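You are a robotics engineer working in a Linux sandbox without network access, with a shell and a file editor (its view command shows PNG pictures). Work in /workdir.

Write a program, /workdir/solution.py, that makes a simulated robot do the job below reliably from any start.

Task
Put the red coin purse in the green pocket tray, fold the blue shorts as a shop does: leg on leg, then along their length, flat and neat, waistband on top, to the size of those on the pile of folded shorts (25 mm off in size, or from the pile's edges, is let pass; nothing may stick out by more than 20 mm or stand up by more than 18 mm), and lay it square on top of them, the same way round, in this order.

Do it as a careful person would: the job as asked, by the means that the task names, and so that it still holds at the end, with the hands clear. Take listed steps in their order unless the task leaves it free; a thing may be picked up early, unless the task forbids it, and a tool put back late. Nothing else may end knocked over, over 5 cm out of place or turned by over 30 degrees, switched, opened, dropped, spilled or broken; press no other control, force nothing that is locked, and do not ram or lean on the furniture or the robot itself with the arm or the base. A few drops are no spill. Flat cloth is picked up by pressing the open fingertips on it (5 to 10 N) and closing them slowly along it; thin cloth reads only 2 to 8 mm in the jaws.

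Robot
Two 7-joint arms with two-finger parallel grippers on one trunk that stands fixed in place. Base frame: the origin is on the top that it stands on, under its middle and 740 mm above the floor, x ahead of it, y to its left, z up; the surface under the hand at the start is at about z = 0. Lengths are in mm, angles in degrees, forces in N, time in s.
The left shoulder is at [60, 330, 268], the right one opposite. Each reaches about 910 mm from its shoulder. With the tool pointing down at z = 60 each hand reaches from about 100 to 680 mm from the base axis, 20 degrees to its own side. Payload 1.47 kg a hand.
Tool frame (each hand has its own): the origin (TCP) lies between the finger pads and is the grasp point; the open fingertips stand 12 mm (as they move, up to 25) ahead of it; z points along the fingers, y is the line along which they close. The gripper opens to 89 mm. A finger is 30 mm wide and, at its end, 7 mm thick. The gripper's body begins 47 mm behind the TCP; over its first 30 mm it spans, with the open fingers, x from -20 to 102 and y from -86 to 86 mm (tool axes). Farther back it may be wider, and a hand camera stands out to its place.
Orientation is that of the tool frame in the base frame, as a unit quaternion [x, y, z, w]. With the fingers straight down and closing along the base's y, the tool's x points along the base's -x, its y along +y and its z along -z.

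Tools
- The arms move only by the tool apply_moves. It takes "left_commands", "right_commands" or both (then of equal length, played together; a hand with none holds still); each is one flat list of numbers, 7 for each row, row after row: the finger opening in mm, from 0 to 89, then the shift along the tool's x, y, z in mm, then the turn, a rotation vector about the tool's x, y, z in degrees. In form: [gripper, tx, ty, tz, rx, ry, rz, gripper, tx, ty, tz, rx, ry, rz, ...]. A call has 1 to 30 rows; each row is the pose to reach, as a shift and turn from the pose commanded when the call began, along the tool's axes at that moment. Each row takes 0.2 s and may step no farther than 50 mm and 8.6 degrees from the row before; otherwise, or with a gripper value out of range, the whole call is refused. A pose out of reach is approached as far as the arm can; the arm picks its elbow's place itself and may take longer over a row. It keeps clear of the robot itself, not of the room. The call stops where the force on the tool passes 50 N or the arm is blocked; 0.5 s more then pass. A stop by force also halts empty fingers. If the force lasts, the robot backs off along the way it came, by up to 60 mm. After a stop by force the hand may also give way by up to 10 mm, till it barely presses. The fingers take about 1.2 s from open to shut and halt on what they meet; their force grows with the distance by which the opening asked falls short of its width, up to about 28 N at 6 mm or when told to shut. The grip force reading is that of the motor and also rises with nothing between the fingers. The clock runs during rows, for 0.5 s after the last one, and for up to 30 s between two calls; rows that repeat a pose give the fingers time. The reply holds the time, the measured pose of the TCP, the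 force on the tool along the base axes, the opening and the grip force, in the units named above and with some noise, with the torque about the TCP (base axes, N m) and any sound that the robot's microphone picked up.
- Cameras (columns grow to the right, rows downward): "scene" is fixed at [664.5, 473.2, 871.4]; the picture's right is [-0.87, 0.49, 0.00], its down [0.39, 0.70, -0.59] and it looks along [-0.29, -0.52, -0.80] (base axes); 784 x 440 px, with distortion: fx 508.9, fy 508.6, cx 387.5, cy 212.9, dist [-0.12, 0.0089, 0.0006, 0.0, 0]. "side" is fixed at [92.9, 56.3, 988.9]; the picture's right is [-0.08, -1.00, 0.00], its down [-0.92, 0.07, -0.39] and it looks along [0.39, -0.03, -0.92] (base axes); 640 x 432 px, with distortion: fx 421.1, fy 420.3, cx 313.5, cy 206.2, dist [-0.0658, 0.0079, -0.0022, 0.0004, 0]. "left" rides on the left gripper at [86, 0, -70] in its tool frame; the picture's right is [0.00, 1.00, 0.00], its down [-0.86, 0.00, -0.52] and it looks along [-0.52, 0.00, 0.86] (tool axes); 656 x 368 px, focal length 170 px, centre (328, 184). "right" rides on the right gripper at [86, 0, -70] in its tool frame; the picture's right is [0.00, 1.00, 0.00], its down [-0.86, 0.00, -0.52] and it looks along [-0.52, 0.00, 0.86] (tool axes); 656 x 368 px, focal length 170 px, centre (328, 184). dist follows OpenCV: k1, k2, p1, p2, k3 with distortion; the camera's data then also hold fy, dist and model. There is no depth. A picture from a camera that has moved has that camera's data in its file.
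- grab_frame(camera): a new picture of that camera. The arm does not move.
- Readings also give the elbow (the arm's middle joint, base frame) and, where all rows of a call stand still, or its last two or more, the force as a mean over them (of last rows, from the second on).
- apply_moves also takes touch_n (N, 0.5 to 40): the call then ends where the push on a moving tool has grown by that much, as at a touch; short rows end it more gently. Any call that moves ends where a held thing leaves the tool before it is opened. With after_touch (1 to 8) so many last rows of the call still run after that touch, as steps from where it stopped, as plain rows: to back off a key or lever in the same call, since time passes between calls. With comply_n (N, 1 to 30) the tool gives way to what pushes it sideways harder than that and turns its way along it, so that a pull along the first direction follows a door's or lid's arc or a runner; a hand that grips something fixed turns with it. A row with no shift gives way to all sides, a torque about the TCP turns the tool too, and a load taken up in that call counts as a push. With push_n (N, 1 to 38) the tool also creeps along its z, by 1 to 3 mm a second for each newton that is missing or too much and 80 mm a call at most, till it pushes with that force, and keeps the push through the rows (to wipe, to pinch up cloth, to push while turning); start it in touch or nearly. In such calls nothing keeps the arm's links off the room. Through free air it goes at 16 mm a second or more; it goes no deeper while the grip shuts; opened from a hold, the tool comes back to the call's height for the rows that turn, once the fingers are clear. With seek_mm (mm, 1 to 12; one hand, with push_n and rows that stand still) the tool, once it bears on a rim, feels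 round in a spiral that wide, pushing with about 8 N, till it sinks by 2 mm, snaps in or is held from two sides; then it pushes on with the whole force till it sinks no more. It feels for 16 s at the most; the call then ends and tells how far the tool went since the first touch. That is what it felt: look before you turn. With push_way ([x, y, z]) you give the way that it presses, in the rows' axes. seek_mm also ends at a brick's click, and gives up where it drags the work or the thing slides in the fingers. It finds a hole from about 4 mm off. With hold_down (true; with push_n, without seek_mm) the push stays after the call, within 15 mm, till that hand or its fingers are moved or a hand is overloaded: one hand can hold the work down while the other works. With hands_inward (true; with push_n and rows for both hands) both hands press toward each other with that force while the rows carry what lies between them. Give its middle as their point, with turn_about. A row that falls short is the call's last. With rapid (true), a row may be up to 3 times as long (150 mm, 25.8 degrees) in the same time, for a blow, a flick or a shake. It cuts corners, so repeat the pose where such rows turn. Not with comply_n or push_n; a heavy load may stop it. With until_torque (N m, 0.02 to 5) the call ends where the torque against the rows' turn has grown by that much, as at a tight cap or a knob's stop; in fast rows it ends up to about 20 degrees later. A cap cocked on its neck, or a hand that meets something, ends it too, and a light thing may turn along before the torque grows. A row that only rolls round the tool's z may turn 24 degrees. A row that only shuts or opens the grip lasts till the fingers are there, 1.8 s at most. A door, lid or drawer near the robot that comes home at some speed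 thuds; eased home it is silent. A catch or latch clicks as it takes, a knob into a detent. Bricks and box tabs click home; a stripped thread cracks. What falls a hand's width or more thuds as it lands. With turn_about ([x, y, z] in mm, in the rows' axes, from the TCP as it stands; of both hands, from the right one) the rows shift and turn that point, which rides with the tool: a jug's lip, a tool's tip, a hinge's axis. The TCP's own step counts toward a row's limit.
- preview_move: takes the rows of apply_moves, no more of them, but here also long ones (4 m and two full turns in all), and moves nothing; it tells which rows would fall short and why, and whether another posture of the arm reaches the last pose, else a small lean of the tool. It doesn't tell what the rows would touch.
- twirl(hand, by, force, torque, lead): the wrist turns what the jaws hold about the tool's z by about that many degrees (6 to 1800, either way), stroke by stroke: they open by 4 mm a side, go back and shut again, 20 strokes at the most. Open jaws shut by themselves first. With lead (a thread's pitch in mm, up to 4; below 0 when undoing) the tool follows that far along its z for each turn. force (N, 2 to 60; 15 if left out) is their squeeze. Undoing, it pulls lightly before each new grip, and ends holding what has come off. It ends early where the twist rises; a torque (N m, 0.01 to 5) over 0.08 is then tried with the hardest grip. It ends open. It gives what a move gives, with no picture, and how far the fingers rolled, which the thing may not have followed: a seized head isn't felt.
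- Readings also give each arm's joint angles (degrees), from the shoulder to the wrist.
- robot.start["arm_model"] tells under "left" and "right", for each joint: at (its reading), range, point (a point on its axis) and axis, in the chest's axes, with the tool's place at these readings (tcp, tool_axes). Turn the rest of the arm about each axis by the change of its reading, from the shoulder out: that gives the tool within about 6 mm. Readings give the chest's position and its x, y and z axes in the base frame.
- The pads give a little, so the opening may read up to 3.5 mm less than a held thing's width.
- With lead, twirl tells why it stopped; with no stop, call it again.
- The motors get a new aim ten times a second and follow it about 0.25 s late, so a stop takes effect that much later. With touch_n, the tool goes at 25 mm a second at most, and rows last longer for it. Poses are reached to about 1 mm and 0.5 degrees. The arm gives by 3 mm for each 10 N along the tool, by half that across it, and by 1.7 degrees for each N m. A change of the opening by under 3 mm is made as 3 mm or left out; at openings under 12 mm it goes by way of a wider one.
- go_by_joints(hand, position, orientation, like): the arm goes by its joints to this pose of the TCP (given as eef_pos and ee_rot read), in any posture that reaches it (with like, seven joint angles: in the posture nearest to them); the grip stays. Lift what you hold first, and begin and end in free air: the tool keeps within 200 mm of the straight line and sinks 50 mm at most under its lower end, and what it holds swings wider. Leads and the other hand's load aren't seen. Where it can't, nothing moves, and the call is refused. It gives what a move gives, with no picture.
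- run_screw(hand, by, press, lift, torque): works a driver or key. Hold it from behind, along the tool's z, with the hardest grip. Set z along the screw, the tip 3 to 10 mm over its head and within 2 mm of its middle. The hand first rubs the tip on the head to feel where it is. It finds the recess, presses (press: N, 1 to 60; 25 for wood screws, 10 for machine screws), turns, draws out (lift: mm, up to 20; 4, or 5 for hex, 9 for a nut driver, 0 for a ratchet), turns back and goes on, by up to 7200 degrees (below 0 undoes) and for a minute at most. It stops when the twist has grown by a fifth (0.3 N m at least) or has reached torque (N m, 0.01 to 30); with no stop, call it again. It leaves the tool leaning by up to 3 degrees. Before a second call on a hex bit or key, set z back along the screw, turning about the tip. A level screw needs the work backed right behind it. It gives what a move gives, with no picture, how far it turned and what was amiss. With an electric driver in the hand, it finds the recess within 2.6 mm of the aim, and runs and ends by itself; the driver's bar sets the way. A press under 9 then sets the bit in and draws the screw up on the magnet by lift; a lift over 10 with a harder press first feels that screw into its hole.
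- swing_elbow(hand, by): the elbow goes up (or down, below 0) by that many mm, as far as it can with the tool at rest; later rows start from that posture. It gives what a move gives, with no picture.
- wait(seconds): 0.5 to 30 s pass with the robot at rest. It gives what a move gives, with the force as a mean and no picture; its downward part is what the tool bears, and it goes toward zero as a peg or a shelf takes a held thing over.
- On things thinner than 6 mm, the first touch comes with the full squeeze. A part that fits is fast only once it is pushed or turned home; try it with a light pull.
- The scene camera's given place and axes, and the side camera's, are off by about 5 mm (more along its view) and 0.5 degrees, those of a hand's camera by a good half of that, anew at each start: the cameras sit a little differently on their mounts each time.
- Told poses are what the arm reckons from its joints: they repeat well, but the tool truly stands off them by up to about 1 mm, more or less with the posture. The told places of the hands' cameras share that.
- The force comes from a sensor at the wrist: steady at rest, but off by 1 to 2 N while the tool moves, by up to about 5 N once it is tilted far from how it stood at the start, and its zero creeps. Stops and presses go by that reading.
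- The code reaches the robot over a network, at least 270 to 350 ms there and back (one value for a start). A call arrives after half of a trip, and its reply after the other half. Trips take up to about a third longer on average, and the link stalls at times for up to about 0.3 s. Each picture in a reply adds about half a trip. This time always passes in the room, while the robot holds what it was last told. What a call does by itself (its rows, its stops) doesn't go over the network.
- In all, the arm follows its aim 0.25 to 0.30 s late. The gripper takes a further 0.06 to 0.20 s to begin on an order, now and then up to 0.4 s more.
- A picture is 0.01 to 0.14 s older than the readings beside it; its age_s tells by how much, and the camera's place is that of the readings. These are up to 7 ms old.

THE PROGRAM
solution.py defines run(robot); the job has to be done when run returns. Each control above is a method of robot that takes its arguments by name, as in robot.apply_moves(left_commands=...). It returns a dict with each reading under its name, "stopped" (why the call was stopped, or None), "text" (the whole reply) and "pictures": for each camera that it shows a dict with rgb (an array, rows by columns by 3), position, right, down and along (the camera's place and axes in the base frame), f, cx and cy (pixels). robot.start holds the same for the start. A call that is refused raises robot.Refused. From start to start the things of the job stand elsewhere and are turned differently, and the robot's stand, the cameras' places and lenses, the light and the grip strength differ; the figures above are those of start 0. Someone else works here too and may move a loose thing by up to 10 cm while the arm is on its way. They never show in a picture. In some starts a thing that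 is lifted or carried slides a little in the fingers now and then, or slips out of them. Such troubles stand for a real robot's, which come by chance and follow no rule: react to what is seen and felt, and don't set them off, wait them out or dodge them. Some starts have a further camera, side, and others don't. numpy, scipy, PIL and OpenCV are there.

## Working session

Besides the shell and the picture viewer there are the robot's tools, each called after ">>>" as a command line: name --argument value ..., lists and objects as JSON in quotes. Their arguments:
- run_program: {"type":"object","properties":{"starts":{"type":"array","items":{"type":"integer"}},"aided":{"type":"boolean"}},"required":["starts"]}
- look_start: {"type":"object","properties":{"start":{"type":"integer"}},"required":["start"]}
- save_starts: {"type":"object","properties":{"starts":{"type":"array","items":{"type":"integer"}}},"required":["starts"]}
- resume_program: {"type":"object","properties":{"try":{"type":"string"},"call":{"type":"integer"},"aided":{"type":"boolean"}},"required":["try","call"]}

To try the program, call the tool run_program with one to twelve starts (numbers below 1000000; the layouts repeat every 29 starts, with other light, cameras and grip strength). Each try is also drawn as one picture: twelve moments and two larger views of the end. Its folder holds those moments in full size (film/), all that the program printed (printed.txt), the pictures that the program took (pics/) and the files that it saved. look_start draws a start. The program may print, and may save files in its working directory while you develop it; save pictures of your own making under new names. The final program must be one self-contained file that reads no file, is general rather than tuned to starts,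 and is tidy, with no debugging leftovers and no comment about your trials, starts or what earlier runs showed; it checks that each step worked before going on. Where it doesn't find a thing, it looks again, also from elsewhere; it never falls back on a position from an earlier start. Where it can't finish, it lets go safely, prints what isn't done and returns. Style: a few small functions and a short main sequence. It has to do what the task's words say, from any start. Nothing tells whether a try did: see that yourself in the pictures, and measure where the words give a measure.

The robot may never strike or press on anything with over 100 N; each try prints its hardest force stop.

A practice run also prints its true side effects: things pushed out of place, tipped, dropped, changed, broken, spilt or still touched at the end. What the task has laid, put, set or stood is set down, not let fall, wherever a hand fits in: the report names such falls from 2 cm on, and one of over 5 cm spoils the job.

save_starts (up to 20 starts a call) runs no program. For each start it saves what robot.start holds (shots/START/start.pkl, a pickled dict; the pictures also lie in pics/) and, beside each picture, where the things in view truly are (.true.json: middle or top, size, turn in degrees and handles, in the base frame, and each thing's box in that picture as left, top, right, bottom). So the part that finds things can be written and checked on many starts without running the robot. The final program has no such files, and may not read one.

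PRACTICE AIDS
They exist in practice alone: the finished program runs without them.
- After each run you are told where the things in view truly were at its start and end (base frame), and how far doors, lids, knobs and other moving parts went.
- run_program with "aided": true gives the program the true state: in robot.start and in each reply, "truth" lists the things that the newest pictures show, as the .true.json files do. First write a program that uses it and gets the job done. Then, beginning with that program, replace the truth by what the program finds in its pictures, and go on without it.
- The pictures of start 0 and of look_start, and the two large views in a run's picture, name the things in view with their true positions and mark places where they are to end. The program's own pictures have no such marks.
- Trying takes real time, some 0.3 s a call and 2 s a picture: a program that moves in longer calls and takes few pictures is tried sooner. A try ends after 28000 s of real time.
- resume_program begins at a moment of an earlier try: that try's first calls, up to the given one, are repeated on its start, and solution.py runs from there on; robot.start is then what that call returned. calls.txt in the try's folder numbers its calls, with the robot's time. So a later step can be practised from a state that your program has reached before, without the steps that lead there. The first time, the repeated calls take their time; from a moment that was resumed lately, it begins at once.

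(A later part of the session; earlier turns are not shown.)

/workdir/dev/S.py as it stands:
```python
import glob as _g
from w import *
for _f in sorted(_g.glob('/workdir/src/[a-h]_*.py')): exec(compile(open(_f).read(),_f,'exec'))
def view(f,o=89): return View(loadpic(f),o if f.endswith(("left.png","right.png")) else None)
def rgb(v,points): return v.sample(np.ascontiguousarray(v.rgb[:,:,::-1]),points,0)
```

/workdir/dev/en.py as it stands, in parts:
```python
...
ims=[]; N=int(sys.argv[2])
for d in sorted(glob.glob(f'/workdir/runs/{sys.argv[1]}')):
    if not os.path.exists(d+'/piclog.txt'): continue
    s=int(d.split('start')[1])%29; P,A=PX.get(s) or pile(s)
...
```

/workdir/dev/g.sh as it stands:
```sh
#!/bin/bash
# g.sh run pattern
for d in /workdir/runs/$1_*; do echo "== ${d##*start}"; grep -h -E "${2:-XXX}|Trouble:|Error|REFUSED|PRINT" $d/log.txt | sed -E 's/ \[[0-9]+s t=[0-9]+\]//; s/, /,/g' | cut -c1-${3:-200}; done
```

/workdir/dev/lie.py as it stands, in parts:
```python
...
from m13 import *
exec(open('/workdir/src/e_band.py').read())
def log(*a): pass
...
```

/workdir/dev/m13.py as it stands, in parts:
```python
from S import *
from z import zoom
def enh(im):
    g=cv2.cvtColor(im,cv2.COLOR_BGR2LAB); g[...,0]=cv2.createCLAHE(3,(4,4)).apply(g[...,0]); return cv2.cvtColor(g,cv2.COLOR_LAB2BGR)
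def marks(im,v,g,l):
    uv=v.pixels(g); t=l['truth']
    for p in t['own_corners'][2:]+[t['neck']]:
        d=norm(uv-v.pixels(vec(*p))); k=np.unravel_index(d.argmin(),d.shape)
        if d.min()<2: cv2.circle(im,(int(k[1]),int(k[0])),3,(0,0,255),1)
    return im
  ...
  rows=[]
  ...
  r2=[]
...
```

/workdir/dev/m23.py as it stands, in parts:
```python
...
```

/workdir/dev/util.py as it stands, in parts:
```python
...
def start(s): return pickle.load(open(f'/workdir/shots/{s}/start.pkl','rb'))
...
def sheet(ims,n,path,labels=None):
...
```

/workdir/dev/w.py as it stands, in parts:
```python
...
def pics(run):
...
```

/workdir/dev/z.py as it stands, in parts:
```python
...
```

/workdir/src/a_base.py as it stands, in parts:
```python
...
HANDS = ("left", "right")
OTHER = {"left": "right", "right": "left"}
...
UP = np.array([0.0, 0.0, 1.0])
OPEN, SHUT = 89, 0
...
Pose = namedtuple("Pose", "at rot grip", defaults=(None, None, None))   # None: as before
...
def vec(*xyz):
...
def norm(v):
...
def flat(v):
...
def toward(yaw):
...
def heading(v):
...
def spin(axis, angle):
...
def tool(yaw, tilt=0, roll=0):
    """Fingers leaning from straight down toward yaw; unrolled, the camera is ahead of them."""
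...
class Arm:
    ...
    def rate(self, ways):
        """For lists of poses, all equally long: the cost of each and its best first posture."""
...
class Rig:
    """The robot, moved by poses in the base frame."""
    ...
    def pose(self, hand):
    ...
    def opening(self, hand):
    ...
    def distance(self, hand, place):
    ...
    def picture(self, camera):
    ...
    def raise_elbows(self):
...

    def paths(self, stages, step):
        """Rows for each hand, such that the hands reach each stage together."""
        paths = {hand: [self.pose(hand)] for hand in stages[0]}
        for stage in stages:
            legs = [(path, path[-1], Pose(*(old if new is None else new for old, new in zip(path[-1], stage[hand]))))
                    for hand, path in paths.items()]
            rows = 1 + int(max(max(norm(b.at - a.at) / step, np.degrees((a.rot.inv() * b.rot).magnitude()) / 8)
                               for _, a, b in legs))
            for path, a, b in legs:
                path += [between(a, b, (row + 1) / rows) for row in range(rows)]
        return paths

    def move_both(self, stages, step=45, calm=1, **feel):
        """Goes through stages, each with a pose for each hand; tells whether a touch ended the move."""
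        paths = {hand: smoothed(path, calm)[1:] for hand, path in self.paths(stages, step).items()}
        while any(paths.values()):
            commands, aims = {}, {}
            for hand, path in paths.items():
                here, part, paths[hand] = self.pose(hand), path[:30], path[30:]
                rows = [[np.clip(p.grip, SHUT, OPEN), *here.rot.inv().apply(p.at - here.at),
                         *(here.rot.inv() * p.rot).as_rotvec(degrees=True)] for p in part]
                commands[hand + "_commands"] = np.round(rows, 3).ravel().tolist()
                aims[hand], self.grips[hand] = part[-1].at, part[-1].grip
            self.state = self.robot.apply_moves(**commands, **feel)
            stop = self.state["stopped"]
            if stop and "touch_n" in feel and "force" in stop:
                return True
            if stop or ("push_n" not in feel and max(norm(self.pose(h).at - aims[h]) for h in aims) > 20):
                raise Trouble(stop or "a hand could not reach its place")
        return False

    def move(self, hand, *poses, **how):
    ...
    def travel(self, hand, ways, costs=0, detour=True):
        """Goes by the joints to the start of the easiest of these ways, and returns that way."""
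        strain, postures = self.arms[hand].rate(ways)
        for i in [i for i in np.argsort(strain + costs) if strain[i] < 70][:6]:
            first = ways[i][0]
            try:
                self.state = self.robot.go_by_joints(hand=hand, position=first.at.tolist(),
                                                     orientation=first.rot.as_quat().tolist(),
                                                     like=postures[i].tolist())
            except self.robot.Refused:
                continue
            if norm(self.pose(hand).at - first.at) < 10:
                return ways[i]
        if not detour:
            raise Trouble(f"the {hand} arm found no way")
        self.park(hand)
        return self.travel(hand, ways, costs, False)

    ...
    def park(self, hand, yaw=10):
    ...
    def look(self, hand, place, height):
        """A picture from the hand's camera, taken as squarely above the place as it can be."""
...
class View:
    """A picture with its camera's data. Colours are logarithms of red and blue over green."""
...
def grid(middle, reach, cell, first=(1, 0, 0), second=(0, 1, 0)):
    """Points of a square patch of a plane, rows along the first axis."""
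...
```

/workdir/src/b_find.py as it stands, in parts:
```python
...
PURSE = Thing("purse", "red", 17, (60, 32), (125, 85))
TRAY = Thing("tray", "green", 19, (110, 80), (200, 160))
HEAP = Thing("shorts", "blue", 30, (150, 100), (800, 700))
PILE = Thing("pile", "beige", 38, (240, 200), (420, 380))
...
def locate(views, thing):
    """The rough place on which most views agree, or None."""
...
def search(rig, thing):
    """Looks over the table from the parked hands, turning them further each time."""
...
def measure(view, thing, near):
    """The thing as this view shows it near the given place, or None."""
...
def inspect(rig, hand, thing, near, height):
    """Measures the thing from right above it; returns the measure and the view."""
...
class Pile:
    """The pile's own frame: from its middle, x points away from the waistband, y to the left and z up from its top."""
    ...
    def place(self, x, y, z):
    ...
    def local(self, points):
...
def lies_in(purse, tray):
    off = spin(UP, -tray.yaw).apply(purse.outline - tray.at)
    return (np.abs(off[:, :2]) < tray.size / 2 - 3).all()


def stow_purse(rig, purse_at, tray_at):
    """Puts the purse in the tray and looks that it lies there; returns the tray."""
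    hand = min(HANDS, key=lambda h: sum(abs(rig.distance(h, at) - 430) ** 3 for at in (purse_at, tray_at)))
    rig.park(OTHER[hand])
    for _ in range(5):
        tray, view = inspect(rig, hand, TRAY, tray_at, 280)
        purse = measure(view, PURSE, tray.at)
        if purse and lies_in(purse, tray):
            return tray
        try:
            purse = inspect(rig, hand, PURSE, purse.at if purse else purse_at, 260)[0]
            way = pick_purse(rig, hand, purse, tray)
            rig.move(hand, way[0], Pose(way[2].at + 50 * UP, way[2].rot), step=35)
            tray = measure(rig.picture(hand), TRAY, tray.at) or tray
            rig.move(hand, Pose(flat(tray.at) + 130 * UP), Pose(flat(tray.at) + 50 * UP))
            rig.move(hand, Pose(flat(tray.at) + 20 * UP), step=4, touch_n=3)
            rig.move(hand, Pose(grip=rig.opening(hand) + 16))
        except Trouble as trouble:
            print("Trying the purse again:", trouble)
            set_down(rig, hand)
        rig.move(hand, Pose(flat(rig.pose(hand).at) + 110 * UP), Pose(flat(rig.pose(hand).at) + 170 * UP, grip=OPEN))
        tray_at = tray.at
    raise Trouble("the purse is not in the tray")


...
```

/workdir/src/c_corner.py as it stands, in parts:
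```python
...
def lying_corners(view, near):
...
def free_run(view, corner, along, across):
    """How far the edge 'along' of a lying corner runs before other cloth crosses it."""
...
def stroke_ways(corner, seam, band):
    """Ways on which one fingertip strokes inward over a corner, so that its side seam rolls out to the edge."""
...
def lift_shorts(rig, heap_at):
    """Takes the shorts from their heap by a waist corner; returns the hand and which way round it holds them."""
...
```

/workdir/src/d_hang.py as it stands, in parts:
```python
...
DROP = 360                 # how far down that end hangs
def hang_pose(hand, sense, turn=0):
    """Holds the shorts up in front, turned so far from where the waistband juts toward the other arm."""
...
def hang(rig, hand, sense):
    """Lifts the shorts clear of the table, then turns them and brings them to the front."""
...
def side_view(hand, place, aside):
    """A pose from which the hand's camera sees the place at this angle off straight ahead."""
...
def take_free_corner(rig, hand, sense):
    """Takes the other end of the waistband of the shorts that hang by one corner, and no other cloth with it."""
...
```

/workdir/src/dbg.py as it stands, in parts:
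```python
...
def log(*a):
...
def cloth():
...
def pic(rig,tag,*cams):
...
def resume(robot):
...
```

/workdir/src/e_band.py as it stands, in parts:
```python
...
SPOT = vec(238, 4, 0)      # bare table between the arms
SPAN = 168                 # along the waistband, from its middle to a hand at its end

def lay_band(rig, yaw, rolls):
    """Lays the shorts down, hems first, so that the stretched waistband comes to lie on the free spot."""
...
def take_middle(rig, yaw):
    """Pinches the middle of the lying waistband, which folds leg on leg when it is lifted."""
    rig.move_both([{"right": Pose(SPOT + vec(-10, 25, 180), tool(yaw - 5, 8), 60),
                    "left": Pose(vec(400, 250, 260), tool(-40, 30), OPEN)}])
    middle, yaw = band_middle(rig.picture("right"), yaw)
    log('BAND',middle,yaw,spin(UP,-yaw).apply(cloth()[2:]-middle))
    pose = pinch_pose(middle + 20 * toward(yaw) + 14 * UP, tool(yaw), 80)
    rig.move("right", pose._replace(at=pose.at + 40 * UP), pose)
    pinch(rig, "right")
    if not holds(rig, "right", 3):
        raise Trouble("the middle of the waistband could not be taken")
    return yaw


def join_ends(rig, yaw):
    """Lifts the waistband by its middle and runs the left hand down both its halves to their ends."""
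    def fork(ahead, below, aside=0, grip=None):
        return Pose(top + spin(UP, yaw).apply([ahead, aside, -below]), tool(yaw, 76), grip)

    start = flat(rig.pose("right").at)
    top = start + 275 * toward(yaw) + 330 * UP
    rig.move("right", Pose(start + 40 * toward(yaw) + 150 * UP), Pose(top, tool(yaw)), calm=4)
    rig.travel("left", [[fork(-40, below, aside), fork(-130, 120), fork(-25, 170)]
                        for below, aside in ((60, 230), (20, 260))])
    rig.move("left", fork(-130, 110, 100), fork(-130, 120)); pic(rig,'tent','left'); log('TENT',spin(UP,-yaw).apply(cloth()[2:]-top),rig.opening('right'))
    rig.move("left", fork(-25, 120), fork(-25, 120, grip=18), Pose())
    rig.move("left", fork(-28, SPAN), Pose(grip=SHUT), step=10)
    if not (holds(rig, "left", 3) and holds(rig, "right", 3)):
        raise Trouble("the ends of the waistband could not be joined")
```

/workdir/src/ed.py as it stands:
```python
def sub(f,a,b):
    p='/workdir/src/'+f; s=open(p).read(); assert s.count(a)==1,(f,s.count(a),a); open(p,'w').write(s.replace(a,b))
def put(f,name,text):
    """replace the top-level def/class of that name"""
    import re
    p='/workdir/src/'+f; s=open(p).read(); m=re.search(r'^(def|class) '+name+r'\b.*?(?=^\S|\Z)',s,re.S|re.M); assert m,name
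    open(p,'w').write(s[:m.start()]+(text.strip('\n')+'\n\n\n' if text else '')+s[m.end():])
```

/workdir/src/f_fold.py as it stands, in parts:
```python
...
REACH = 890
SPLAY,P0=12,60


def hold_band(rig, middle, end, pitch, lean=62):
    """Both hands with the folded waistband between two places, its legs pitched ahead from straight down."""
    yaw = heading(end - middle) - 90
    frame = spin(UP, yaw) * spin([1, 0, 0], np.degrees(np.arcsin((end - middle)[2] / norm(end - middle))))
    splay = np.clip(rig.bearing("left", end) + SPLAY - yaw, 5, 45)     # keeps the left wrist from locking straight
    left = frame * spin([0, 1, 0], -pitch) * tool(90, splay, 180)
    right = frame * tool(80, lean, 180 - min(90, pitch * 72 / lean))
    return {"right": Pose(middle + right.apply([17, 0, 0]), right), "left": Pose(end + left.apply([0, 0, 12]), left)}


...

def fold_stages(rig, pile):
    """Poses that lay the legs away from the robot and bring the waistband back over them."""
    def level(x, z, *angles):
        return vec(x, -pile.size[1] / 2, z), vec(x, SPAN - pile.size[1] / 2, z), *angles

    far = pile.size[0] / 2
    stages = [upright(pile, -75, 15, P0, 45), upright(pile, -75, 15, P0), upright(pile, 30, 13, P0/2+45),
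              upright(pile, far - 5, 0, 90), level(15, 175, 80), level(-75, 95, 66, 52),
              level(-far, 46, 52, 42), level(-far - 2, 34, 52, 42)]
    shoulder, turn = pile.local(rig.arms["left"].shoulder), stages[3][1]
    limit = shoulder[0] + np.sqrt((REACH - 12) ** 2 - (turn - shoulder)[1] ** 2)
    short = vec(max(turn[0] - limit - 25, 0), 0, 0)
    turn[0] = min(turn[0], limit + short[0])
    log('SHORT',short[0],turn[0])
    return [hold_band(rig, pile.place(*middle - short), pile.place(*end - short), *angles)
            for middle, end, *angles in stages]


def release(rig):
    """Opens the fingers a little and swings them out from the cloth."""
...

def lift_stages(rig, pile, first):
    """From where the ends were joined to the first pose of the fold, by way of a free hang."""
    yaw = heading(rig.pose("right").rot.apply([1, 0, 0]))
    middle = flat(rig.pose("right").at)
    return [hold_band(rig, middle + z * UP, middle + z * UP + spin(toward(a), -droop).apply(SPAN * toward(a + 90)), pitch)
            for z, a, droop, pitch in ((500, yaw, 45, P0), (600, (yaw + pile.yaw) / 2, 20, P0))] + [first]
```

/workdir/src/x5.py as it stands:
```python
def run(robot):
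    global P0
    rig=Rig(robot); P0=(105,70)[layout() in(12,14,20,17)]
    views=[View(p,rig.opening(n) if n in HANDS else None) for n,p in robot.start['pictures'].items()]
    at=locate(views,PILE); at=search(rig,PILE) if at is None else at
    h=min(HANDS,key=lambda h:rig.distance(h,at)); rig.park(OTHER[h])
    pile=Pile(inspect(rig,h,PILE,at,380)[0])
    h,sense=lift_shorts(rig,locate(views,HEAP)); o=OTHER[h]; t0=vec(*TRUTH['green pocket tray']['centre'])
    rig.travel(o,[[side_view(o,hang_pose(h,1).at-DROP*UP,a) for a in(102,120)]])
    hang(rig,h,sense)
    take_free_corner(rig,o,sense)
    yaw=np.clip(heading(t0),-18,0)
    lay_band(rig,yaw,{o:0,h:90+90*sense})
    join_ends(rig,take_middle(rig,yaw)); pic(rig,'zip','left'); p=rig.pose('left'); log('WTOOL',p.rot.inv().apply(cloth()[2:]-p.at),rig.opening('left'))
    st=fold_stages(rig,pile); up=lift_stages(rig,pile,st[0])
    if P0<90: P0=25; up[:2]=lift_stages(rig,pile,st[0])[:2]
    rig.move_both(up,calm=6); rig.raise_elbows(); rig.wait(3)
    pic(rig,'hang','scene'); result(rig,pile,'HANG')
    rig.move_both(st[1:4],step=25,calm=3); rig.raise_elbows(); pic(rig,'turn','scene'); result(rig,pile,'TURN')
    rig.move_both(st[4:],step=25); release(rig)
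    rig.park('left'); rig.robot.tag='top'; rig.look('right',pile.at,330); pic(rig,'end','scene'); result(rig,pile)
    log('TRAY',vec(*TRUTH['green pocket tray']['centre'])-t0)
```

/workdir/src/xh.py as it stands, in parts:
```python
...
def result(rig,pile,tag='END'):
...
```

```bash
cd /workdir/src; cat > x7.py <<'E'
def run(robot):
    rig=resume(robot); r=rig.pose('right'); top=r.at; yaw=heading(r.rot.apply([1,0,0]))
    for dy,side,ry,rl in((0,50,0,0),(25,0,0,0),(0,0,-40,0),(0,0,40,0),(0,0,0,50),(0,0,0,0)):
        def fork(ahead, below, aside=0, grip=None,dy=0):
            return Pose(top + spin(UP, yaw).apply([ahead, aside, -below]), tool(yaw+dy, 76), grip)
        rot=spin(toward(yaw),rl)*tool(yaw+ry)
        rig.move("left", fork(-25, 120), fork(-25, 120, grip=18), Pose())
        rig.move_both([{'left':fork(-25,np.sqrt(160**2-side**2),side,dy=dy),'right':Pose(top-24*UP-rot.apply(24*UP),rot)},{'left':Pose(grip=SHUT),'right':Pose()}],step=12)
        rig.move('left',Pose(grip=SHUT))
        pic(rig,'zip','left'); p=rig.pose('left'); log('WTOOL',dy,side,ry,rl,p.rot.inv().apply(cloth()[2:]-p.at),rig.opening('left'),rig.opening('right'))
        rig.move('left',Pose(grip=80)); rig.move_both([{'left':fork(-130,120),'right':r}]); pic(rig,'tent','left'); log('TENT',spin(UP,-yaw).apply(cloth()[2:]-top))
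E
./mk x7.py
```

```text
(no output)
```

>>> resume_program --try "067_start0" --call 46 --aided true

```text
start 0: the program ran to its end; ended at 196 s after 42 calls; force stops 0; side effects: din shorts is still touched; picture: runs/076_start0/film.png
truly, at the start (base frame, mm): red coin purse middle [443.0, -11.0, 10.0], turned 171.0 degrees; din dish top [364.0, 203.0, 4.0], turned 165.0 degrees; blue shorts middle [676.0, -215.0, 34.0], its own corners (two of the hem, then the upper outer ends) [[723.0, -214.0, 1.0], [683.0, -90.0, 1.0], [582.0, -116.0, 5.0], [592.0, -266.0, 2.0]], the middle of its top edge [638.0, -146.0, 1.0], 18% lying open; green pocket tray middle [364.0, 203.0, 11.0], turned 165.0 degrees; folded beige shorts middle [619.0, 225.0, 30.0], turned 91.0 degrees; folded grey shorts middle [638.0, 239.0, 14.0], turned 88.0 degrees; linen board middle [621.0, 229.0, 3.0], turned 90.0 degrees
truly, at the end (base frame, mm): red coin purse middle [443.0, -11.0, 10.0], turned 171.0 degrees; din dish top [364.0, 203.0, 4.0], turned 165.0 degrees; blue shorts middle [525.0, 35.0, 113.0], its own corners (two of the hem, then the upper outer ends) [[525.0, -129.0, 1.0], [618.0, 107.0, 40.0], [442.0, 57.0, 160.0], [471.0, 17.0, 140.0]], the middle of its top edge [495.0, 39.0, 331.0], 22% lying open; green pocket tray middle [364.0, 203.0, 11.0], turned 165.0 degrees; folded beige shorts middle [619.0, 225.0, 30.0], turned 91.0 degrees; folded grey shorts middle [638.0, 239.0, 14.0], turned 88.0 degrees; linen board middle [621.0, 229.0, 3.0], turned 90.0 degrees
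```

```bash
cd /workdir/dev; ./g.sh 076 "^(TENT|WTOOL)" 170
```

```text
== 0
WTOOL 0 50 0 0 [[-13,-1,-38],[-28,4,2],[154,51,-31]] 4.8 7.6
TENT [[-72,3,-165],[-27,-15,-190],[-19,-1,5]]
WTOOL 25 0 0 0 [[-16,-2,-39],[-31,3,2],[162,3,-36]] 4.8 7.6
TENT [[-68,-3,-167],[-26,-18,-190],[-18,-2,5]]
WTOOL 0 0 -40 0 [[-17,-6,-42],[-32,3,-3],[162,-10,-30]] 5.3 7.6
TENT [[-70,0,-167],[-36,-24,-188],[-18,-3,6]]
WTOOL 0 0 40 0 [[-20,-2,-40],[-32,4,-4],[162,12,-27]] 5.3 7.3
TENT [[-71,1,-166],[-38,-25,-187],[-18,-2,5]]
WTOOL 0 0 0 50 [[-15,-2,-38],[-33,6,-3],[149,23,-30]] 6.7 7.3
TENT [[-72,4,-166],[-39,-26,-187],[-18,-1,4]]
WTOOL 0 0 0 0 [[-21,-4,-35],[-33,6,-3],[159,3,-32]] 5.3 7.6
TENT [[-72,-9,-166],[-38,-32,-187],[-18,-2,4]]
```

```bash
cd /workdir/dev; cat > bd.py <<'E'
import sys
from m13 import *
ims=[]
for d in sorted(glob.glob(f'/workdir/runs/{sys.argv[1]}')):
    if not os.path.exists(d+'/piclog.txt'): continue
    B=[l for l in open(d+'/log.txt') if l.startswith('BAND')]
    for f,l in pics(d):
        if l['tag']!='take_middle' or not B: continue
        m=vec(*eval(B[0][5:B[0].index(']')+1])); A=float(B[0].split(']')[1].split()[0])
        v=view(f); g=grid(m+60*toward(A)+8*UP,230,460/300,-toward(A),-toward(A+90))[:230,:300]
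        im=enh(rgb(v,g)); im=marks(im,v,g,l) if l['truth'] else im
        ims.append(cv2.putText(im.copy(),d.split('start')[1],(2,14),0,.45,(0,255,255),1))
sheet(ims,4,'a.png')
E
python3 bd.py '067_*'
```

```text
(no output)
```

View /workdir/dev/a.png

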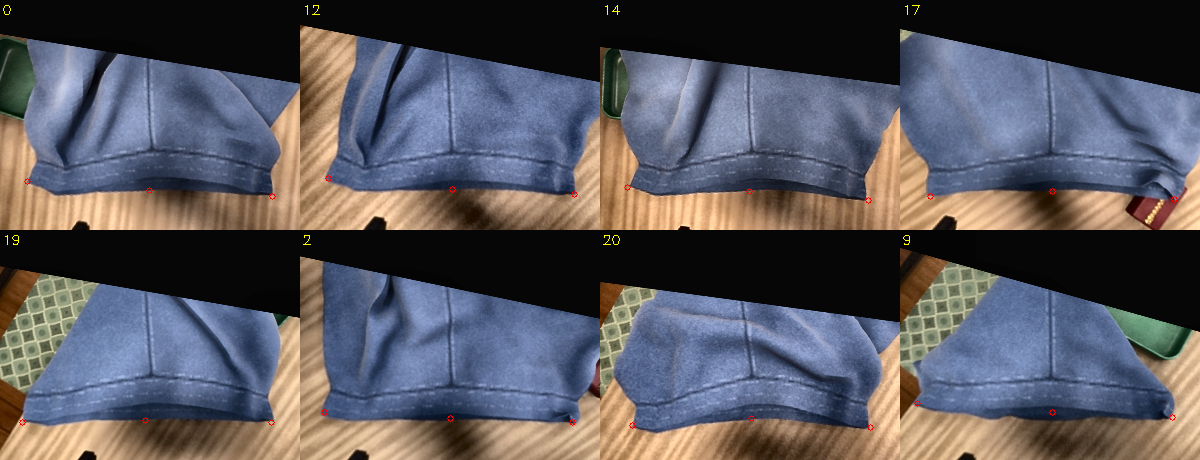

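```bash
cd /workdir/runs; grep -h -o -E "R\([0-9 -]+\) o=[0-9.]+" 06[89]_*/log.txt | tr '\n' ';' | cut -c1-600; cd ../src; cat >> x8.py <<'E'
    def st(tag):
        pic(rig,'cin','right'); c=spin(UP,-yaw).apply(cloth()[2:]-rig.pose('right').at); log('ST',tag,c,norm(c[:2]-c[2]),rig.opening('right'),rig.state['right_gripper_force'])
    if LOOSE:
        for g in (11,10):
            rig.move('right',Pose(grip=g),Pose(),Pose()); st(g)
        rig.move('right',Pose(grip=0)); st(0)
E
./v 'GAP,DY,IN,LAT,LOOSE=80,0,52,0,1' x8.py
```

```text
R(513 42 327) o=7.6;R(514 41 436) o=7.6;R(511 42 490) o=7.6;R(386 -70 565) o=7.3;R(385 -70 564) o=7.3;R(385 -70 505) o=7.3;R(386 -70 364) o=7.3;
```

>>> resume_program --try "067_start0" --call 39 --aided true

```text
start 0: the program ran to its end; ended at 104 s after 12 calls; force stops 0; side effects: none; picture: runs/077_start0/film.png
truly, at the start (base frame, mm): red coin purse middle [443.0, -11.0, 10.0], turned 171.0 degrees; din dish top [364.0, 203.0, 4.0], turned 165.0 degrees; blue shorts middle [676.0, -215.0, 34.0], its own corners (two of the hem, then the upper outer ends) [[723.0, -214.0, 1.0], [683.0, -90.0, 1.0], [582.0, -116.0, 5.0], [592.0, -266.0, 2.0]], the middle of its top edge [638.0, -146.0, 1.0], 18% lying open; green pocket tray middle [364.0, 203.0, 11.0], turned 165.0 degrees; folded beige shorts middle [619.0, 225.0, 30.0], turned 91.0 degrees; folded grey shorts middle [638.0, 239.0, 14.0], turned 88.0 degrees; linen board middle [621.0, 229.0, 3.0], turned 90.0 degrees
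truly, at the end (base frame, mm): red coin purse middle [443.0, -11.0, 10.0], turned 171.0 degrees; din dish top [364.0, 203.0, 4.0], turned 165.0 degrees; blue shorts middle [535.0, 36.0, 46.0], its own corners (two of the hem, then the upper outer ends) [[533.0, -125.0, 2.0], [618.0, 107.0, 40.0], [468.0, 36.0, 1.0], [495.0, 1.0, 15.0]], the middle of its top edge [467.0, 38.0, 88.0], 25% lying open; green pocket tray middle [364.0, 203.0, 11.0], turned 165.0 degrees; folded beige shorts middle [619.0, 225.0, 30.0], turned 91.0 degrees; folded grey shorts middle [638.0, 239.0, 14.0], turned 88.0 degrees; linen board middle [621.0, 229.0, 3.0], turned 90.0 degrees
```

```bash
/workdir/src/v 'GAP,DY,IN,LAT,LOOSE=50,0,42,0,0' x8.py
```

```text
(no output)
```

>>> resume_program --try "067_start0" --call 39 --aided true

```text
start 0: the program ran to its end; ended at 97 s after 6 calls; force stops 0; side effects: din shorts is still touched; picture: runs/078_start0/film.png
truly, at the start (base frame, mm): red coin purse middle [443.0, -11.0, 10.0], turned 171.0 degrees; din dish top [364.0, 203.0, 4.0], turned 165.0 degrees; blue shorts middle [676.0, -215.0, 34.0], its own corners (two of the hem, then the upper outer ends) [[723.0, -214.0, 1.0], [683.0, -90.0, 1.0], [582.0, -116.0, 5.0], [592.0, -266.0, 2.0]], the middle of its top edge [638.0, -146.0, 1.0], 18% lying open; green pocket tray middle [364.0, 203.0, 11.0], turned 165.0 degrees; folded beige shorts middle [619.0, 225.0, 30.0], turned 91.0 degrees; folded grey shorts middle [638.0, 239.0, 14.0], turned 88.0 degrees; linen board middle [621.0, 229.0, 3.0], turned 90.0 degrees
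truly, at the end (base frame, mm): red coin purse middle [443.0, -11.0, 10.0], turned 171.0 degrees; din dish top [364.0, 203.0, 4.0], turned 165.0 degrees; blue shorts middle [528.0, 32.0, 117.0], its own corners (two of the hem, then the upper outer ends) [[528.0, -140.0, 2.0], [618.0, 107.0, 41.0], [451.0, 26.0, 147.0], [498.0, 1.0, 132.0]], the middle of its top edge [491.0, 39.0, 320.0], 22% lying open; green pocket tray middle [364.0, 203.0, 11.0], turned 165.0 degrees; folded beige shorts middle [619.0, 225.0, 30.0], turned 91.0 degrees; folded grey shorts middle [638.0, 239.0, 14.0], turned 88.0 degrees; linen board middle [621.0, 229.0, 3.0], turned 90.0 degrees
```

```bash
cd /workdir/runs; grep -h -E "^ST|Trouble" 07[78]_*/log.txt
```

```text
ST 80 0 52 0 [[-78, 6, -172], [-51, -34, -182], [-53, -5, 6]] [181, 191] 8.1
ST 11 [[-77, -4, -326], [-53, -41, -312], [-78, -3, -239]] [87, 86] 10.9 0.1
ST 10 [[-77, -4, -326], [-53, -41, -312], [-78, -2, -239]] [87, 86] 10.1 0.1
ST 0 [[-77, -4, -326], [-53, -41, -312], [-78, -2, -239]] [87, 86] 0.0 22.0
ST 50 0 42 0 [[-85, -11, -180], [-41, -39, -194], [-45, -1, -6]] [179, 192] 7.3
```

```bash
cd /workdir/src; cat > x7.py <<'E'
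def run(robot):
    rig=resume(robot); top=vec(440,-70,420); yaw=-65
    def fork(ahead, below, aside=0, grip=None,tilt=80):
        return Pose(top + spin(UP, yaw).apply([ahead, aside, -below]), tool(yaw, tilt), grip)
    def rep(tag):
        pic(rig,'zip','left'); p=rig.pose('left'); log('WTOOL',tag,p.rot.inv().apply(cloth()[2:]-p.at),rig.opening('left'),rig.opening('right'))
    rig.move('left',Pose(vec(380,150,260),tool(-25,76)))
    rig.move_both([{'left':fork(-150,120),'right':Pose(top,tool(yaw))}],calm=5); pic(rig,'tent','left'); log('TENT',spin(UP,-yaw).apply(cloth()[2:]-top))
    rig.move("left", fork(-30, 110), fork(-30, 110, grip=15), Pose()); rig.move('left',fork(-30,150),step=10); rep(0)
    for t in (25,50):
        rig.move('right',Pose(top,tool(yaw,-t))); rep(t)
    for a in (0,30):
        rig.move('left',fork(a,150),step=10); rep(a)
    rig.move('left',Pose(grip=SHUT)); rep('shut')
    rig.move('left',Pose(grip=80)); rig.move_both([{'left':fork(-150,120),'right':Pose(top,tool(yaw))}]); pic(rig,'tent','left'); log('TENT',spin(UP,-yaw).apply(cloth()[2:]-top))
E
./mk x7.py
```

```text
(no output)
```

>>> resume_program --try "067_start0" --call 46 --aided true

```text
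start 0: the program ran to its end; ended at 137 s after 19 calls; force stops 0; side effects: din shorts is still touched; picture: runs/079_start0/film.png
truly, at the start (base frame, mm): red coin purse middle [443.0, -11.0, 10.0], turned 171.0 degrees; din dish top [364.0, 203.0, 4.0], turned 165.0 degrees; blue shorts middle [676.0, -215.0, 34.0], its own corners (two of the hem, then the upper outer ends) [[723.0, -214.0, 1.0], [683.0, -90.0, 1.0], [582.0, -116.0, 5.0], [592.0, -266.0, 2.0]], the middle of its top edge [638.0, -146.0, 1.0], 18% lying open; green pocket tray middle [364.0, 203.0, 11.0], turned 165.0 degrees; folded beige shorts middle [619.0, 225.0, 30.0], turned 91.0 degrees; folded grey shorts middle [638.0, 239.0, 14.0], turned 88.0 degrees; linen board middle [621.0, 229.0, 3.0], turned 90.0 degrees
truly, at the end (base frame, mm): red coin purse middle [443.0, -11.0, 10.0], turned 171.0 degrees; din dish top [364.0, 203.0, 4.0], turned 165.0 degrees; blue shorts middle [475.0, -94.0, 174.0], its own corners (two of the hem, then the upper outer ends) [[523.0, -140.0, 2.0], [622.0, 12.0, 2.0], [403.0, -24.0, 261.0], [424.0, -77.0, 242.0]], the middle of its top edge [434.0, -61.0, 412.0], 15% lying open; green pocket tray middle [364.0, 203.0, 11.0], turned 165.0 degrees; folded beige shorts middle [619.0, 225.0, 30.0], turned 91.0 degrees; folded grey shorts middle [638.0, 239.0, 14.0], turned 88.0 degrees; linen board middle [621.0, 229.0, 3.0], turned 90.0 degrees
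```

```bash
cd /workdir/dev; ./g.sh 079 "^(TENT|WTOOL)" 170; python3 st.py '079_*' zip,tent 240 4
```

```text
== 0
TENT [[-84,0,-157],[-34,-69,-167],[-18,-1,7]]
WTOOL 0 [[-24,-5,-29],[-33,12,23],[148,4,-15]] 14.8 7.3
WTOOL 25 [[-25,-6,-29],[-33,12,22],[151,4,-17]] 14.8 7.3
WTOOL 50 [[-19,-8,-38],[-26,16,18],[156,5,-21]] 14.8 7.3
WTOOL 0 [[-27,-5,-40],[-27,15,17],[147,3,-51]] 14.3 7.3
WTOOL 30 [[-31,-2,-41],[-26,15,17],[135,3,-76]] 14.3 7.3
WTOOL shut [[-30,-3,-41],[-26,11,17],[135,4,-76]] 5.6 7.3
TENT [[-58,-23,-158],[0,-20,-178],[-11,-2,-8]]
```

View /workdir/dev/a.png

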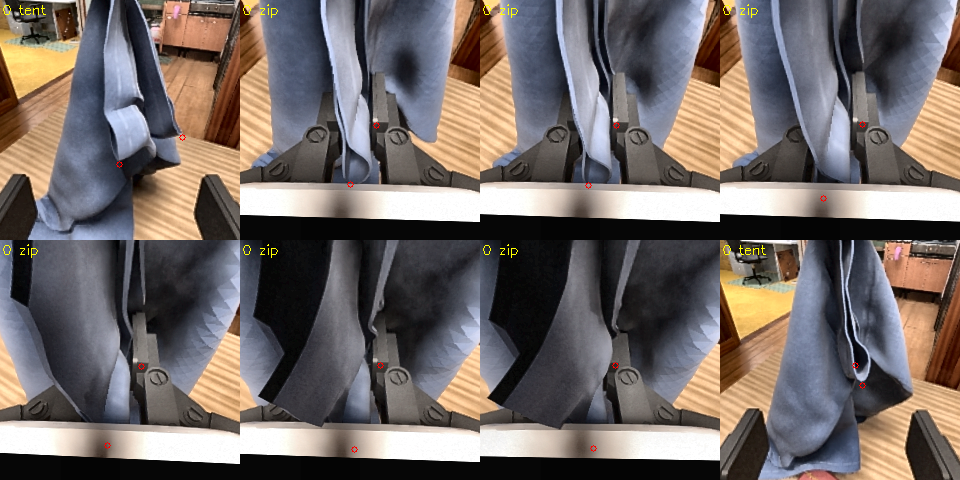

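```bash
cd /workdir; grep -l preview dev/*.py | head; grep -h -i -m2 "preview" runs/*/calls.txt | head -3 | cut -c1-300; grep -h -i -E "would fall|fall short|all rows|every row" runs/*/printed.txt runs/*/log.txt 2>/dev/null | cut -c1-260 | sort | uniq | head -5; tail -12 runs/067_start1/log.txt | cut -c1-260 | head -6; grep -E "^#" runs/067_start1/log.txt | tail -5 | cut -c1-200; cat dev/t5.py
```

```text
CRASH t - rough.at) < 25 and pick_corner(rig, hand, corner.at, seam, band):
                                           ~~~~~~~~~~~^^^^^^^^^^^^^^^^^^^^^^^^^^^^^^^^^^
  File "solution.py", line 568, in pick_corner
    rig.move(hand, above, Pose(), Pose(), Pose(stroke[0].at + 35 * UP), Pose())
    ~~~~~~~~^^^^^^^^^^^^^^^^^^^^^^^^^^^^^^^^^^^^^^^^^^^^^^^^^^^^^^^^^^^^^^^^^^^
  File "solution.py", line 216, in move
#6 [11s t=14] look* R(199 -282 182) o=88.8 F(0 -0 0) q(31 -59 12 167 -7 86 130) 
#7   pic2 right look [[320,-421,1],[405,-323,1],[331,-250,6],[208,-336,2],[334,-313,1]] 115.0
#8 [14s t=16] pick_corner* R(211 -334 138) o=88.8 F(0 0 0) q(1 -41 42 167 -6 78 134) 
#9   pic3 right pick_corner [[320,-421,1],[405,-323,1],[331,-250,6],[208,-336,2],[334,-313,1]] 115.0
#10 [17s t=19] pick_corner R(194 -337 107) o=15.7 F(-0 -0 -0) q(3 -39 44 171 -3 73 137) 
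from m23 import *
_,a12,_=corner(12)
opts=list(product((0, 22, -22), (44, 30, 15, 0, -15, -28)))
for s in range(29):
    W,a,sg=corner(s); band=toward(-7+a-a12); seam=toward(-97+a-a12); out=[]
    for nm,A in(('R',R),('L',L)):
        if norm(flat(W-A.shoulder))>800: continue
        ways,cs=stroke_ways(W,seam,band,44); c,q=A.rate(ways); i=np.argmin(c+cs); out.append(f'{nm} {opts[i]} {c[i]:.0f} {q[i].astype(int)[[1,3,4,5,6]]}')
    print(s,W[:2].astype(int),int(heading(seam)),' | '.join(out))
```

```bash
cd /workdir/src; cat > x7.py <<'E'
def run(robot):
    rig=Rig(robot); hand='right'; rig.park('left')
    view = rig.look(hand, vec(208,-336,10), 270)
    corner = min(lying_corners(view, vec(208,-336,10)), key=lambda c: norm(c.at - vec(208,-336,10)))
    band, seam = min((corner.before, corner.after), (corner.after, corner.before), key=lambda edges: free_run(view, corner.at, *edges))
    log('C',corner.at,heading(seam),heading(band)); rig.move(hand,Pose(grip=30))
    opts=list(product((0, 22, -22), (44, 30, 15, 0, -15, -28)))
    ways,cs=stroke_ways(corner.at,seam,band); first=True
    for hand in('right','left'):
      c,q=rig.arms[hand].rate(ways)
      for i in np.argsort(c+cs)[:7]:
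        if c[i]>70: continue
        try: rig.travel(hand,[ways[i]],0,False)
        except Trouble as t: log('O',hand,opts[i],c[i],'no way'); continue
        here=rig.pose(hand)
        rows=[[p.grip,*here.rot.inv().apply(p.at-here.at),0,0,0] for p in ways[i][1:]]
        r=robot.r.preview_move(**{hand+'_commands':np.round(rows,2).ravel().tolist()})
        log('O',hand,opts[i],c[i],list(r) if first else '',r['text'][:230].replace('\n','|')); first=False
      rig.park(hand,45)
E
./mk x7.py
```

```text
(no output)
```

>>> run_program --starts '[1]' --aided true

```text
start 1: the program ran to its end; ended at 33 s after 17 calls; force stops 0; side effects: none; picture: runs/080_start1/film.png
truly, at the start (base frame, mm): red coin purse middle [208.0, -128.0, 10.0], turned 142.0 degrees; din dish top [370.0, 121.0, 4.0], turned 149.0 degrees; blue shorts middle [295.0, -381.0, 34.0], its own corners (two of the hem, then the upper outer ends) [[320.0, -421.0, 1.0], [405.0, -323.0, 1.0], [331.0, -250.0, 6.0], [208.0, -336.0, 2.0]], the middle of its top edge [334.0, -313.0, 1.0], 18% lying open; folded beige shorts middle [517.0, -83.0, 30.0], turned 44.0 degrees; folded grey shorts middle [539.0, -88.0, 14.0], turned 41.0 degrees; linen board middle [522.0, -82.0, 3.0], turned 43.0 degrees; green pocket tray middle [370.0, 121.0, 11.0], turned 149.0 degrees
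truly, at the end (base frame, mm): red coin purse middle [208.0, -128.0, 10.0], turned 142.0 degrees; din dish top [370.0, 121.0, 4.0], turned 149.0 degrees; blue shorts middle [295.0, -381.0, 34.0], its own corners (two of the hem, then the upper outer ends) [[320.0, -421.0, 1.0], [405.0, -323.0, 1.0], [331.0, -250.0, 6.0], [208.0, -336.0, 2.0]], the middle of its top edge [334.0, -313.0, 1.0], 18% lying open
```

```bash
cd /workdir/dev; ./g.sh 080 "^(O|C) " 300
```

```text
== 1
C [196,-334,10] -84.63 7.81
O right (-22,44) 27.35 ['stopped','text','right hand would fall short','truth','pictures'] right hand would fall short: row 1,2 (row 1: the arm would meet the robot's body; short by 20.0 mm and 0.0 degrees; another posture of the arm reaches the last pose)
O right (0,44) 57.97  right hand would fall short: row 1,2 (row 1: the arm would meet the robot's body; short by 75.0 mm and 0.0 degrees; another posture of the arm reaches the last pose)
O right (22,-28) 42.99  every row is in reach
#9 run REFUSED it found no way there; nothing moved left [209,-344,138] [36,44,49,97,-53,28,25]
O left (0,30) 69.7 no way
O left (-22,44) 67.94  left hand would fall short: row 1,2 (row 1: the arm would meet the robot's body; short by 58.0 mm and 0.0 degrees; another posture of the arm reaches the last pose)
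#11 run REFUSED it found no way there; nothing moved left [209,-343,134] [59,58,39,53,-33,78,6]
O left (0,0) 66.84 no way
#12 run REFUSED it found no way there; nothing moved left [207,-348,137] [49,47,39,79,-25,51,-18]
O left (-22,15) 67.81 no way
```

```bash
cd /workdir/runs; for s in 0 19 12; do echo == $s; grep -E "^#.* (run|release) L" 067_start$s/log.txt | sed -E 's/ \[[0-9]+s t=[0-9]+\]//; s/ run//' | cut -c1-170; done; cat ../dev/m21.py; sed -n 1,40p ../dev/m17.py
```

```text
== 0
#51 L(526 356 499) o=4.8 F(-5 -15 0) q(14 -40 -10 143 -133 31 58) R(493 202 542) o=6.7 F(5 14 -3) q(14 19 44 68 -4 51 75) 
#56 L(710 242 286) o=4.8 F(-0 -11 -2) q(24 12 -12 122 -153 46 74) R(709 67 289) o=5.3 F(-0 11 0) q(-15 55 61 76 14 36 16) 
#60 L(498 236 69) o=4.8 F(2 -11 2) q(25 6 -8 149 -141 32 69) R(506 66 74) o=5.3 F(-1 10 1) q(26 27 12 117 79 24 -26) 
#61 release L(448 235 195) o=22.1 F(-0 0 -0) q(33 -27 -17 157 -45 28 -34) R(500 9 200) o=22.4 F(-0 0 0) q(42 9 -9 115 23 45 29) 
== 19
#51 L(599 -155 502) o=6.0 F(-10 -4 -0) q(88 21 -54 86 -142 15 89) R(466 -238 544) o=8.0 F(10 4 -2) q(60 -48 -26 119 -35 59 107) 
#56 L(635 -350 288) o=6.0 F(-8 -11 -2) q(60 68 -32 35 -109 11 50) R(522 -480 287) o=8.0 F(9 11 0) q(54 -61 -78 136 -4 33 21) 
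#60 L(489 -217 67) o=5.6 F(-7 -10 -1) q(52 41 -1 95 -130 12 45) R(377 -343 74) o=8.0 F(8 9 1) q(36 -25 -49 169 95 13 -51) 
#61 release L(458 -178 194) o=21.6 F(0 0 -0) q(31 21 24 109 -36 26 -51) R(333 -373 202) o=21.6 F(-0 -0 -0) q(-27 -52 6 165 26 58 22) 
== 12
#50 L(696 -54 533) o=6.4 F(-13 -2 3) q(-16 38 78 72 -79 44 -43) R(567 -146 580) o=6.0 F(12 2 -6) q(8 -15 10 96 5 51 92) 
#55 L(750 -236 278) o=4.8 F(-6 -7 -1) q(42 67 -6 36 -129 16 46) R(626 -370 297) o=6.0 F(5 7 -1) q(26 -0 -43 124 81 48 -22) 
#59 L(580 -102 65) o=4.8 F(-4 -6 -1) q(52 40 -15 98 -138 11 56) R(469 -239 73) o=6.0 F(4 6 1) q(37 1 -27 151 119 22 -51) 
#60 release L(540 -75 195) o=22.0 F(-0 0 -0) q(78 54 -72 75 -122 -54 64) R(426 -272 200) o=21.6 F(-1 -0 0) q(10 -29 -6 155 13 38 49) 
from m17 import *
import json,glob
LAY={}
for s in range(29):
    T={}
    for f in glob.glob(f'/workdir/shots/{s}/pics/*.true.json'):
        for x in json.load(open(f))['things']: T[x['name']]=x
    LAY[s]=T
def pile(s):
    p=LAY[s]['folded beige shorts']; return flat(vec(*p['centre']))+38*UP,wrap(p['yaw']-90)
if __name__=='__main__':
  for s in range(29):
    if 'folded beige shorts' not in LAY[s] or 'green pocket tray' not in LAY[s] or s<9: continue
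    P,A=pile(s); f=lambda x:str(spin(UP,-A).apply(vec(*x)-P)[:2].round().astype(int).tolist()).replace(' ','')
    print(s,P[:2].astype(int),int(A),'L',f((60,330,0)),'R',f((60,-330,0)),'tray',f(LAY[s]['green pocket tray']['centre']),vec(*LAY[s]['green pocket tray']['centre'])[:2].astype(int))
from S import *
import pickle
st=pickle.load(open('/workdir/shots/0/start.pkl','rb')); R=Arm(st,'right'); L=Arm(st,'left')
if __name__=='__main__':
  for P in((500,-20,730),(450,-60,725),(420,-90,725),(400,-130,725)):
    for tilt in(35,45,55,65):
        ys=range(-30,121,15); c,q=R.rate([[Pose(vec(*P),tool(y,tilt,90))] for y in ys]); print(P,tilt,' '.join(f'{min(99,k):2.0f}' for k in c),q[4].round())
    ys=range(-135,46,15); c,q=L.rate([[Pose(vec(P[0],P[1],390)-r*toward(y),tool(y,75,55)) for r in(180,80)] for y in ys]); print(' L',' '.join(f'{y}:{min(99,k):.0f}/{j:.0f}' for y,k,j in zip(ys,c,q[:,6])))
def sim(A,poses,show=True):
    c,q=A.rate([[poses[0]]]); out=[]
    for a,b in zip(poses,poses[1:]):
        worst=0
        for s in np.linspace(0,1,9)[1:]:
            p=between(a._replace(grip=0),b._replace(grip=0),s); q,c=A.solve(q,p.at[None],p.rot.as_matrix()[None]); worst=max(worst,c[0])
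        out.append(f'{worst:.0f}({q[0,3]:.0f} {q[0,4]:.0f} {q[0,5]:.0f} {q[0,6]:.0f})')
    return ' '.join(out)
```

```bash
cd /workdir/src; cat > /tmp/e.py <<'E'
import sys; sys.path.insert(0,'/workdir/src')
from ed import *
sub('a_base.py','''    def paths(self, stages, step):''','''    def rows(self, hand, poses):
        here = self.pose(hand)
        rows = [[np.clip(here.grip if p.grip is None else p.grip, SHUT, OPEN), *here.rot.inv().apply(p.at - here.at),
                 *(here.rot.inv() * p.rot).as_rotvec(degrees=True)] for p in poses]
        return {hand + "_commands": np.round(rows, 3).ravel().tolist()}

    def reaches(self, hand, poses):
        return f"{hand} hand would fall short" not in self.robot.preview_move(**self.rows(hand, poses))

    def paths(self, stages, step):''')
sub('a_base.py','''                here, part, paths[hand] = self.pose(hand), path[:30], path[30:]
                rows = [[np.clip(p.grip, SHUT, OPEN), *here.rot.inv().apply(p.at - here.at),
                         *(here.rot.inv() * p.rot).as_rotvec(degrees=True)] for p in part]
                commands[hand + "_commands"] = np.round(rows, 3).ravel().tolist()
''','''                part, paths[hand] = path[:30], path[30:]
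                commands.update(self.rows(hand, part))
''')
sub('a_base.py','''            first = ways[i][0]
''','''            first, *rest = ways[i]
''')
sub('a_base.py','''first.at) < 10:''','''first.at) < 10 and (not rest or self.reaches(hand, rest)):''')
sub('b_find.py','''            tray = measure(rig.picture(hand), TRAY, tray.at) or tray
''','''            seen = measure(rig.picture(hand), TRAY, tray.at)
            tray = seen if seen and norm(seen.at - tray.at) > 25 else tray
''')
sub('b_find.py','''tray.size / 2 - 3)''','''tray.size / 2)''')
sub('e_band.py','''middle + 20 * toward(yaw) + 14 * UP, tool(yaw), 80)''','''middle + INSET * toward(yaw) + 14 * UP, tool(yaw + 6), 86)''')
sub('e_band.py','''SPAN = 168 ''','''INSET = 40                 # from the waistband's edge to the right hand's pinch
SPAN = 168 ''')
sub('e_band.py','''[[fork(-40, below, aside), fork(-130, 120), fork(-25, 170)]''','''[[fork(-40, below, aside), fork(-140, 120), fork(-42, 170)]''')
sub('e_band.py','''fork(-130, 110, 100), fork(-130, 120))''','''fork(-140, 110, 100), fork(-140, 120))''')
sub('e_band.py','''fork(-25, 120), fork(-25, 120, grip=18)''','''fork(-40, 120), fork(-40, 120, grip=18)''')
sub('e_band.py','''fork(-28, SPAN)''','''fork(-43, SPAN)''')
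sub('f_fold.py','right.apply([17, 0, 0])','right.apply([INSET, 0, 0])')
sub('f_fold.py','SPLAY,P0=12,60\n','')
sub('f_fold.py','SPLAY','12')
put('f_fold.py','upright','''
def upright(pile, span, bend, skew, pitch, lift=0):
    """The waistband when the legs lie in place up to a line across the pile and the rest hangs above that line."""
    hinge, arc = vec(bend, 0, 0), np.radians(pitch)
    curve = vec(42 * np.sin(arc) + 25 * (1 - np.cos(arc)), 0, 42 * (1 - np.cos(arc)) + 25 * (arc - np.sin(arc)))
    unfolded = vec(1.5 * pile.size[0] + 30, -pile.size[1] / 2, 0) + [[0, 0, 0], [0, span, 0]]
    return *(spin(toward(90 - skew), -90).apply(unfolded - hinge) + hinge - curve + lift * UP), pitch
''')
put('f_fold.py','fold_stages','''
def fold_stages(rig, pile, span):
    """Poses that lay the legs away from the robot and bring the waistband back over them."""
    def level(x, z, *angles):
        return vec(x, -pile.size[1] / 2, z), vec(x + 12, span - pile.size[1] / 2, z), *angles

    far = pile.size[0] / 2
    stages = [upright(pile, span, *how) for how in ((-75, 15, 105, 55), (-75, 15, 105), (30, 13, 97), (far - 5, 0, 90))]
    stages += [level(15, 175, 80), level(-70, 95, 66, 52), level(8 - far, 46, 52, 42), level(6 - far, 34, 52, 42)]
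    shoulder, turn = pile.local(rig.arms["left"].shoulder), stages[3][1]
    limit = shoulder[0] + np.sqrt((REACH - 12) ** 2 - (turn - shoulder)[1] ** 2)
    short = vec(max(turn[0] - limit - 25, 0), 0, 0)
    turn[0] = min(turn[0], limit + short[0])
    log('SHORT',short[0],turn[0])
    return [hold_band(rig, pile.place(*middle - short), pile.place(*end - short), *angles)
            for middle, end, *angles in stages]
''')
put('f_fold.py','lift_stages','''
def stretch_band(rig, pile):
    """Lifts the shorts over the pile and draws the folded waistband taut; returns its length between the hands."""
    yaw, middle, slack = heading(rig.pose("right").rot.apply([1, 0, 0])), flat(rig.pose("right").at), SPAN - 18
    rising = [hold_band(rig, middle + z * UP, middle + z * UP + spin(toward(a), -droop).apply(slack * toward(a + 90)), 105)
              for z, a, droop in ((500, yaw, 45), (600, (yaw + pile.yaw) / 2, 20))]
    rig.move_both(rising + fold_stages(rig, pile, slack)[:1], calm=6)
    rig.raise_elbows()
    before = rig.pose("left").at
    rig.move("left", fold_stages(rig, pile, SPAN + 10)[0]["left"], step=2, touch_n=3)
    return slack + norm(rig.pose("left").at - before) - 2
''')
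E
python3 /tmp/e.py; cat > x5.py <<'E'
def run(robot):
    rig=Rig(robot)
    views=[View(p,rig.opening(n) if n in HANDS else None) for n,p in robot.start['pictures'].items()]
    at={t:locate(views,t) for t in (PURSE,TRAY,HEAP,PILE)}
    at={t:search(rig,t) if p is None else p for t,p in at.items()}
    tray=stow_purse(rig,at[PURSE],at[TRAY])
    h=min(HANDS,key=lambda h:rig.distance(h,at[PILE])); rig.park(OTHER[h])
    pile=Pile(inspect(rig,h,PILE,at[PILE],380)[0])
    h,sense=lift_shorts(rig,at[HEAP]); o=OTHER[h]; log('PICK',h,sense)
    rig.travel(o,[[side_view(o,hang_pose(h,1).at-DROP*UP,a) for a in(102,120)]])
    hang(rig,h,sense)
    take_free_corner(rig,o,sense)
    yaw=np.clip(heading(tray.at),-18,0)
    lay_band(rig,yaw,{o:0,h:90+90*sense})
    join_ends(rig,take_middle(rig,yaw)); pic(rig,'zip','left'); p=rig.pose('left'); log('WTOOL',robot.n,p.rot.inv().apply(cloth()[2:]-p.at),rig.opening('left'))
    span=stretch_band(rig,pile); st=fold_stages(rig,pile,span); log('SPAN',span)
    pic(rig,'hang','scene'); result(rig,pile,'HANG')
    rig.move_both(st[1:4],step=25,calm=3); rig.raise_elbows(); pic(rig,'turn','scene'); result(rig,pile,'TURN')
    rig.move_both(st[4:],step=25); release(rig)
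    rig.park('left'); rig.robot.tag='top'; rig.look('right',pile.at,330); pic(rig,'end','scene'); result(rig,pile)
E
./mk x5.py
```

```text
(no output)
```

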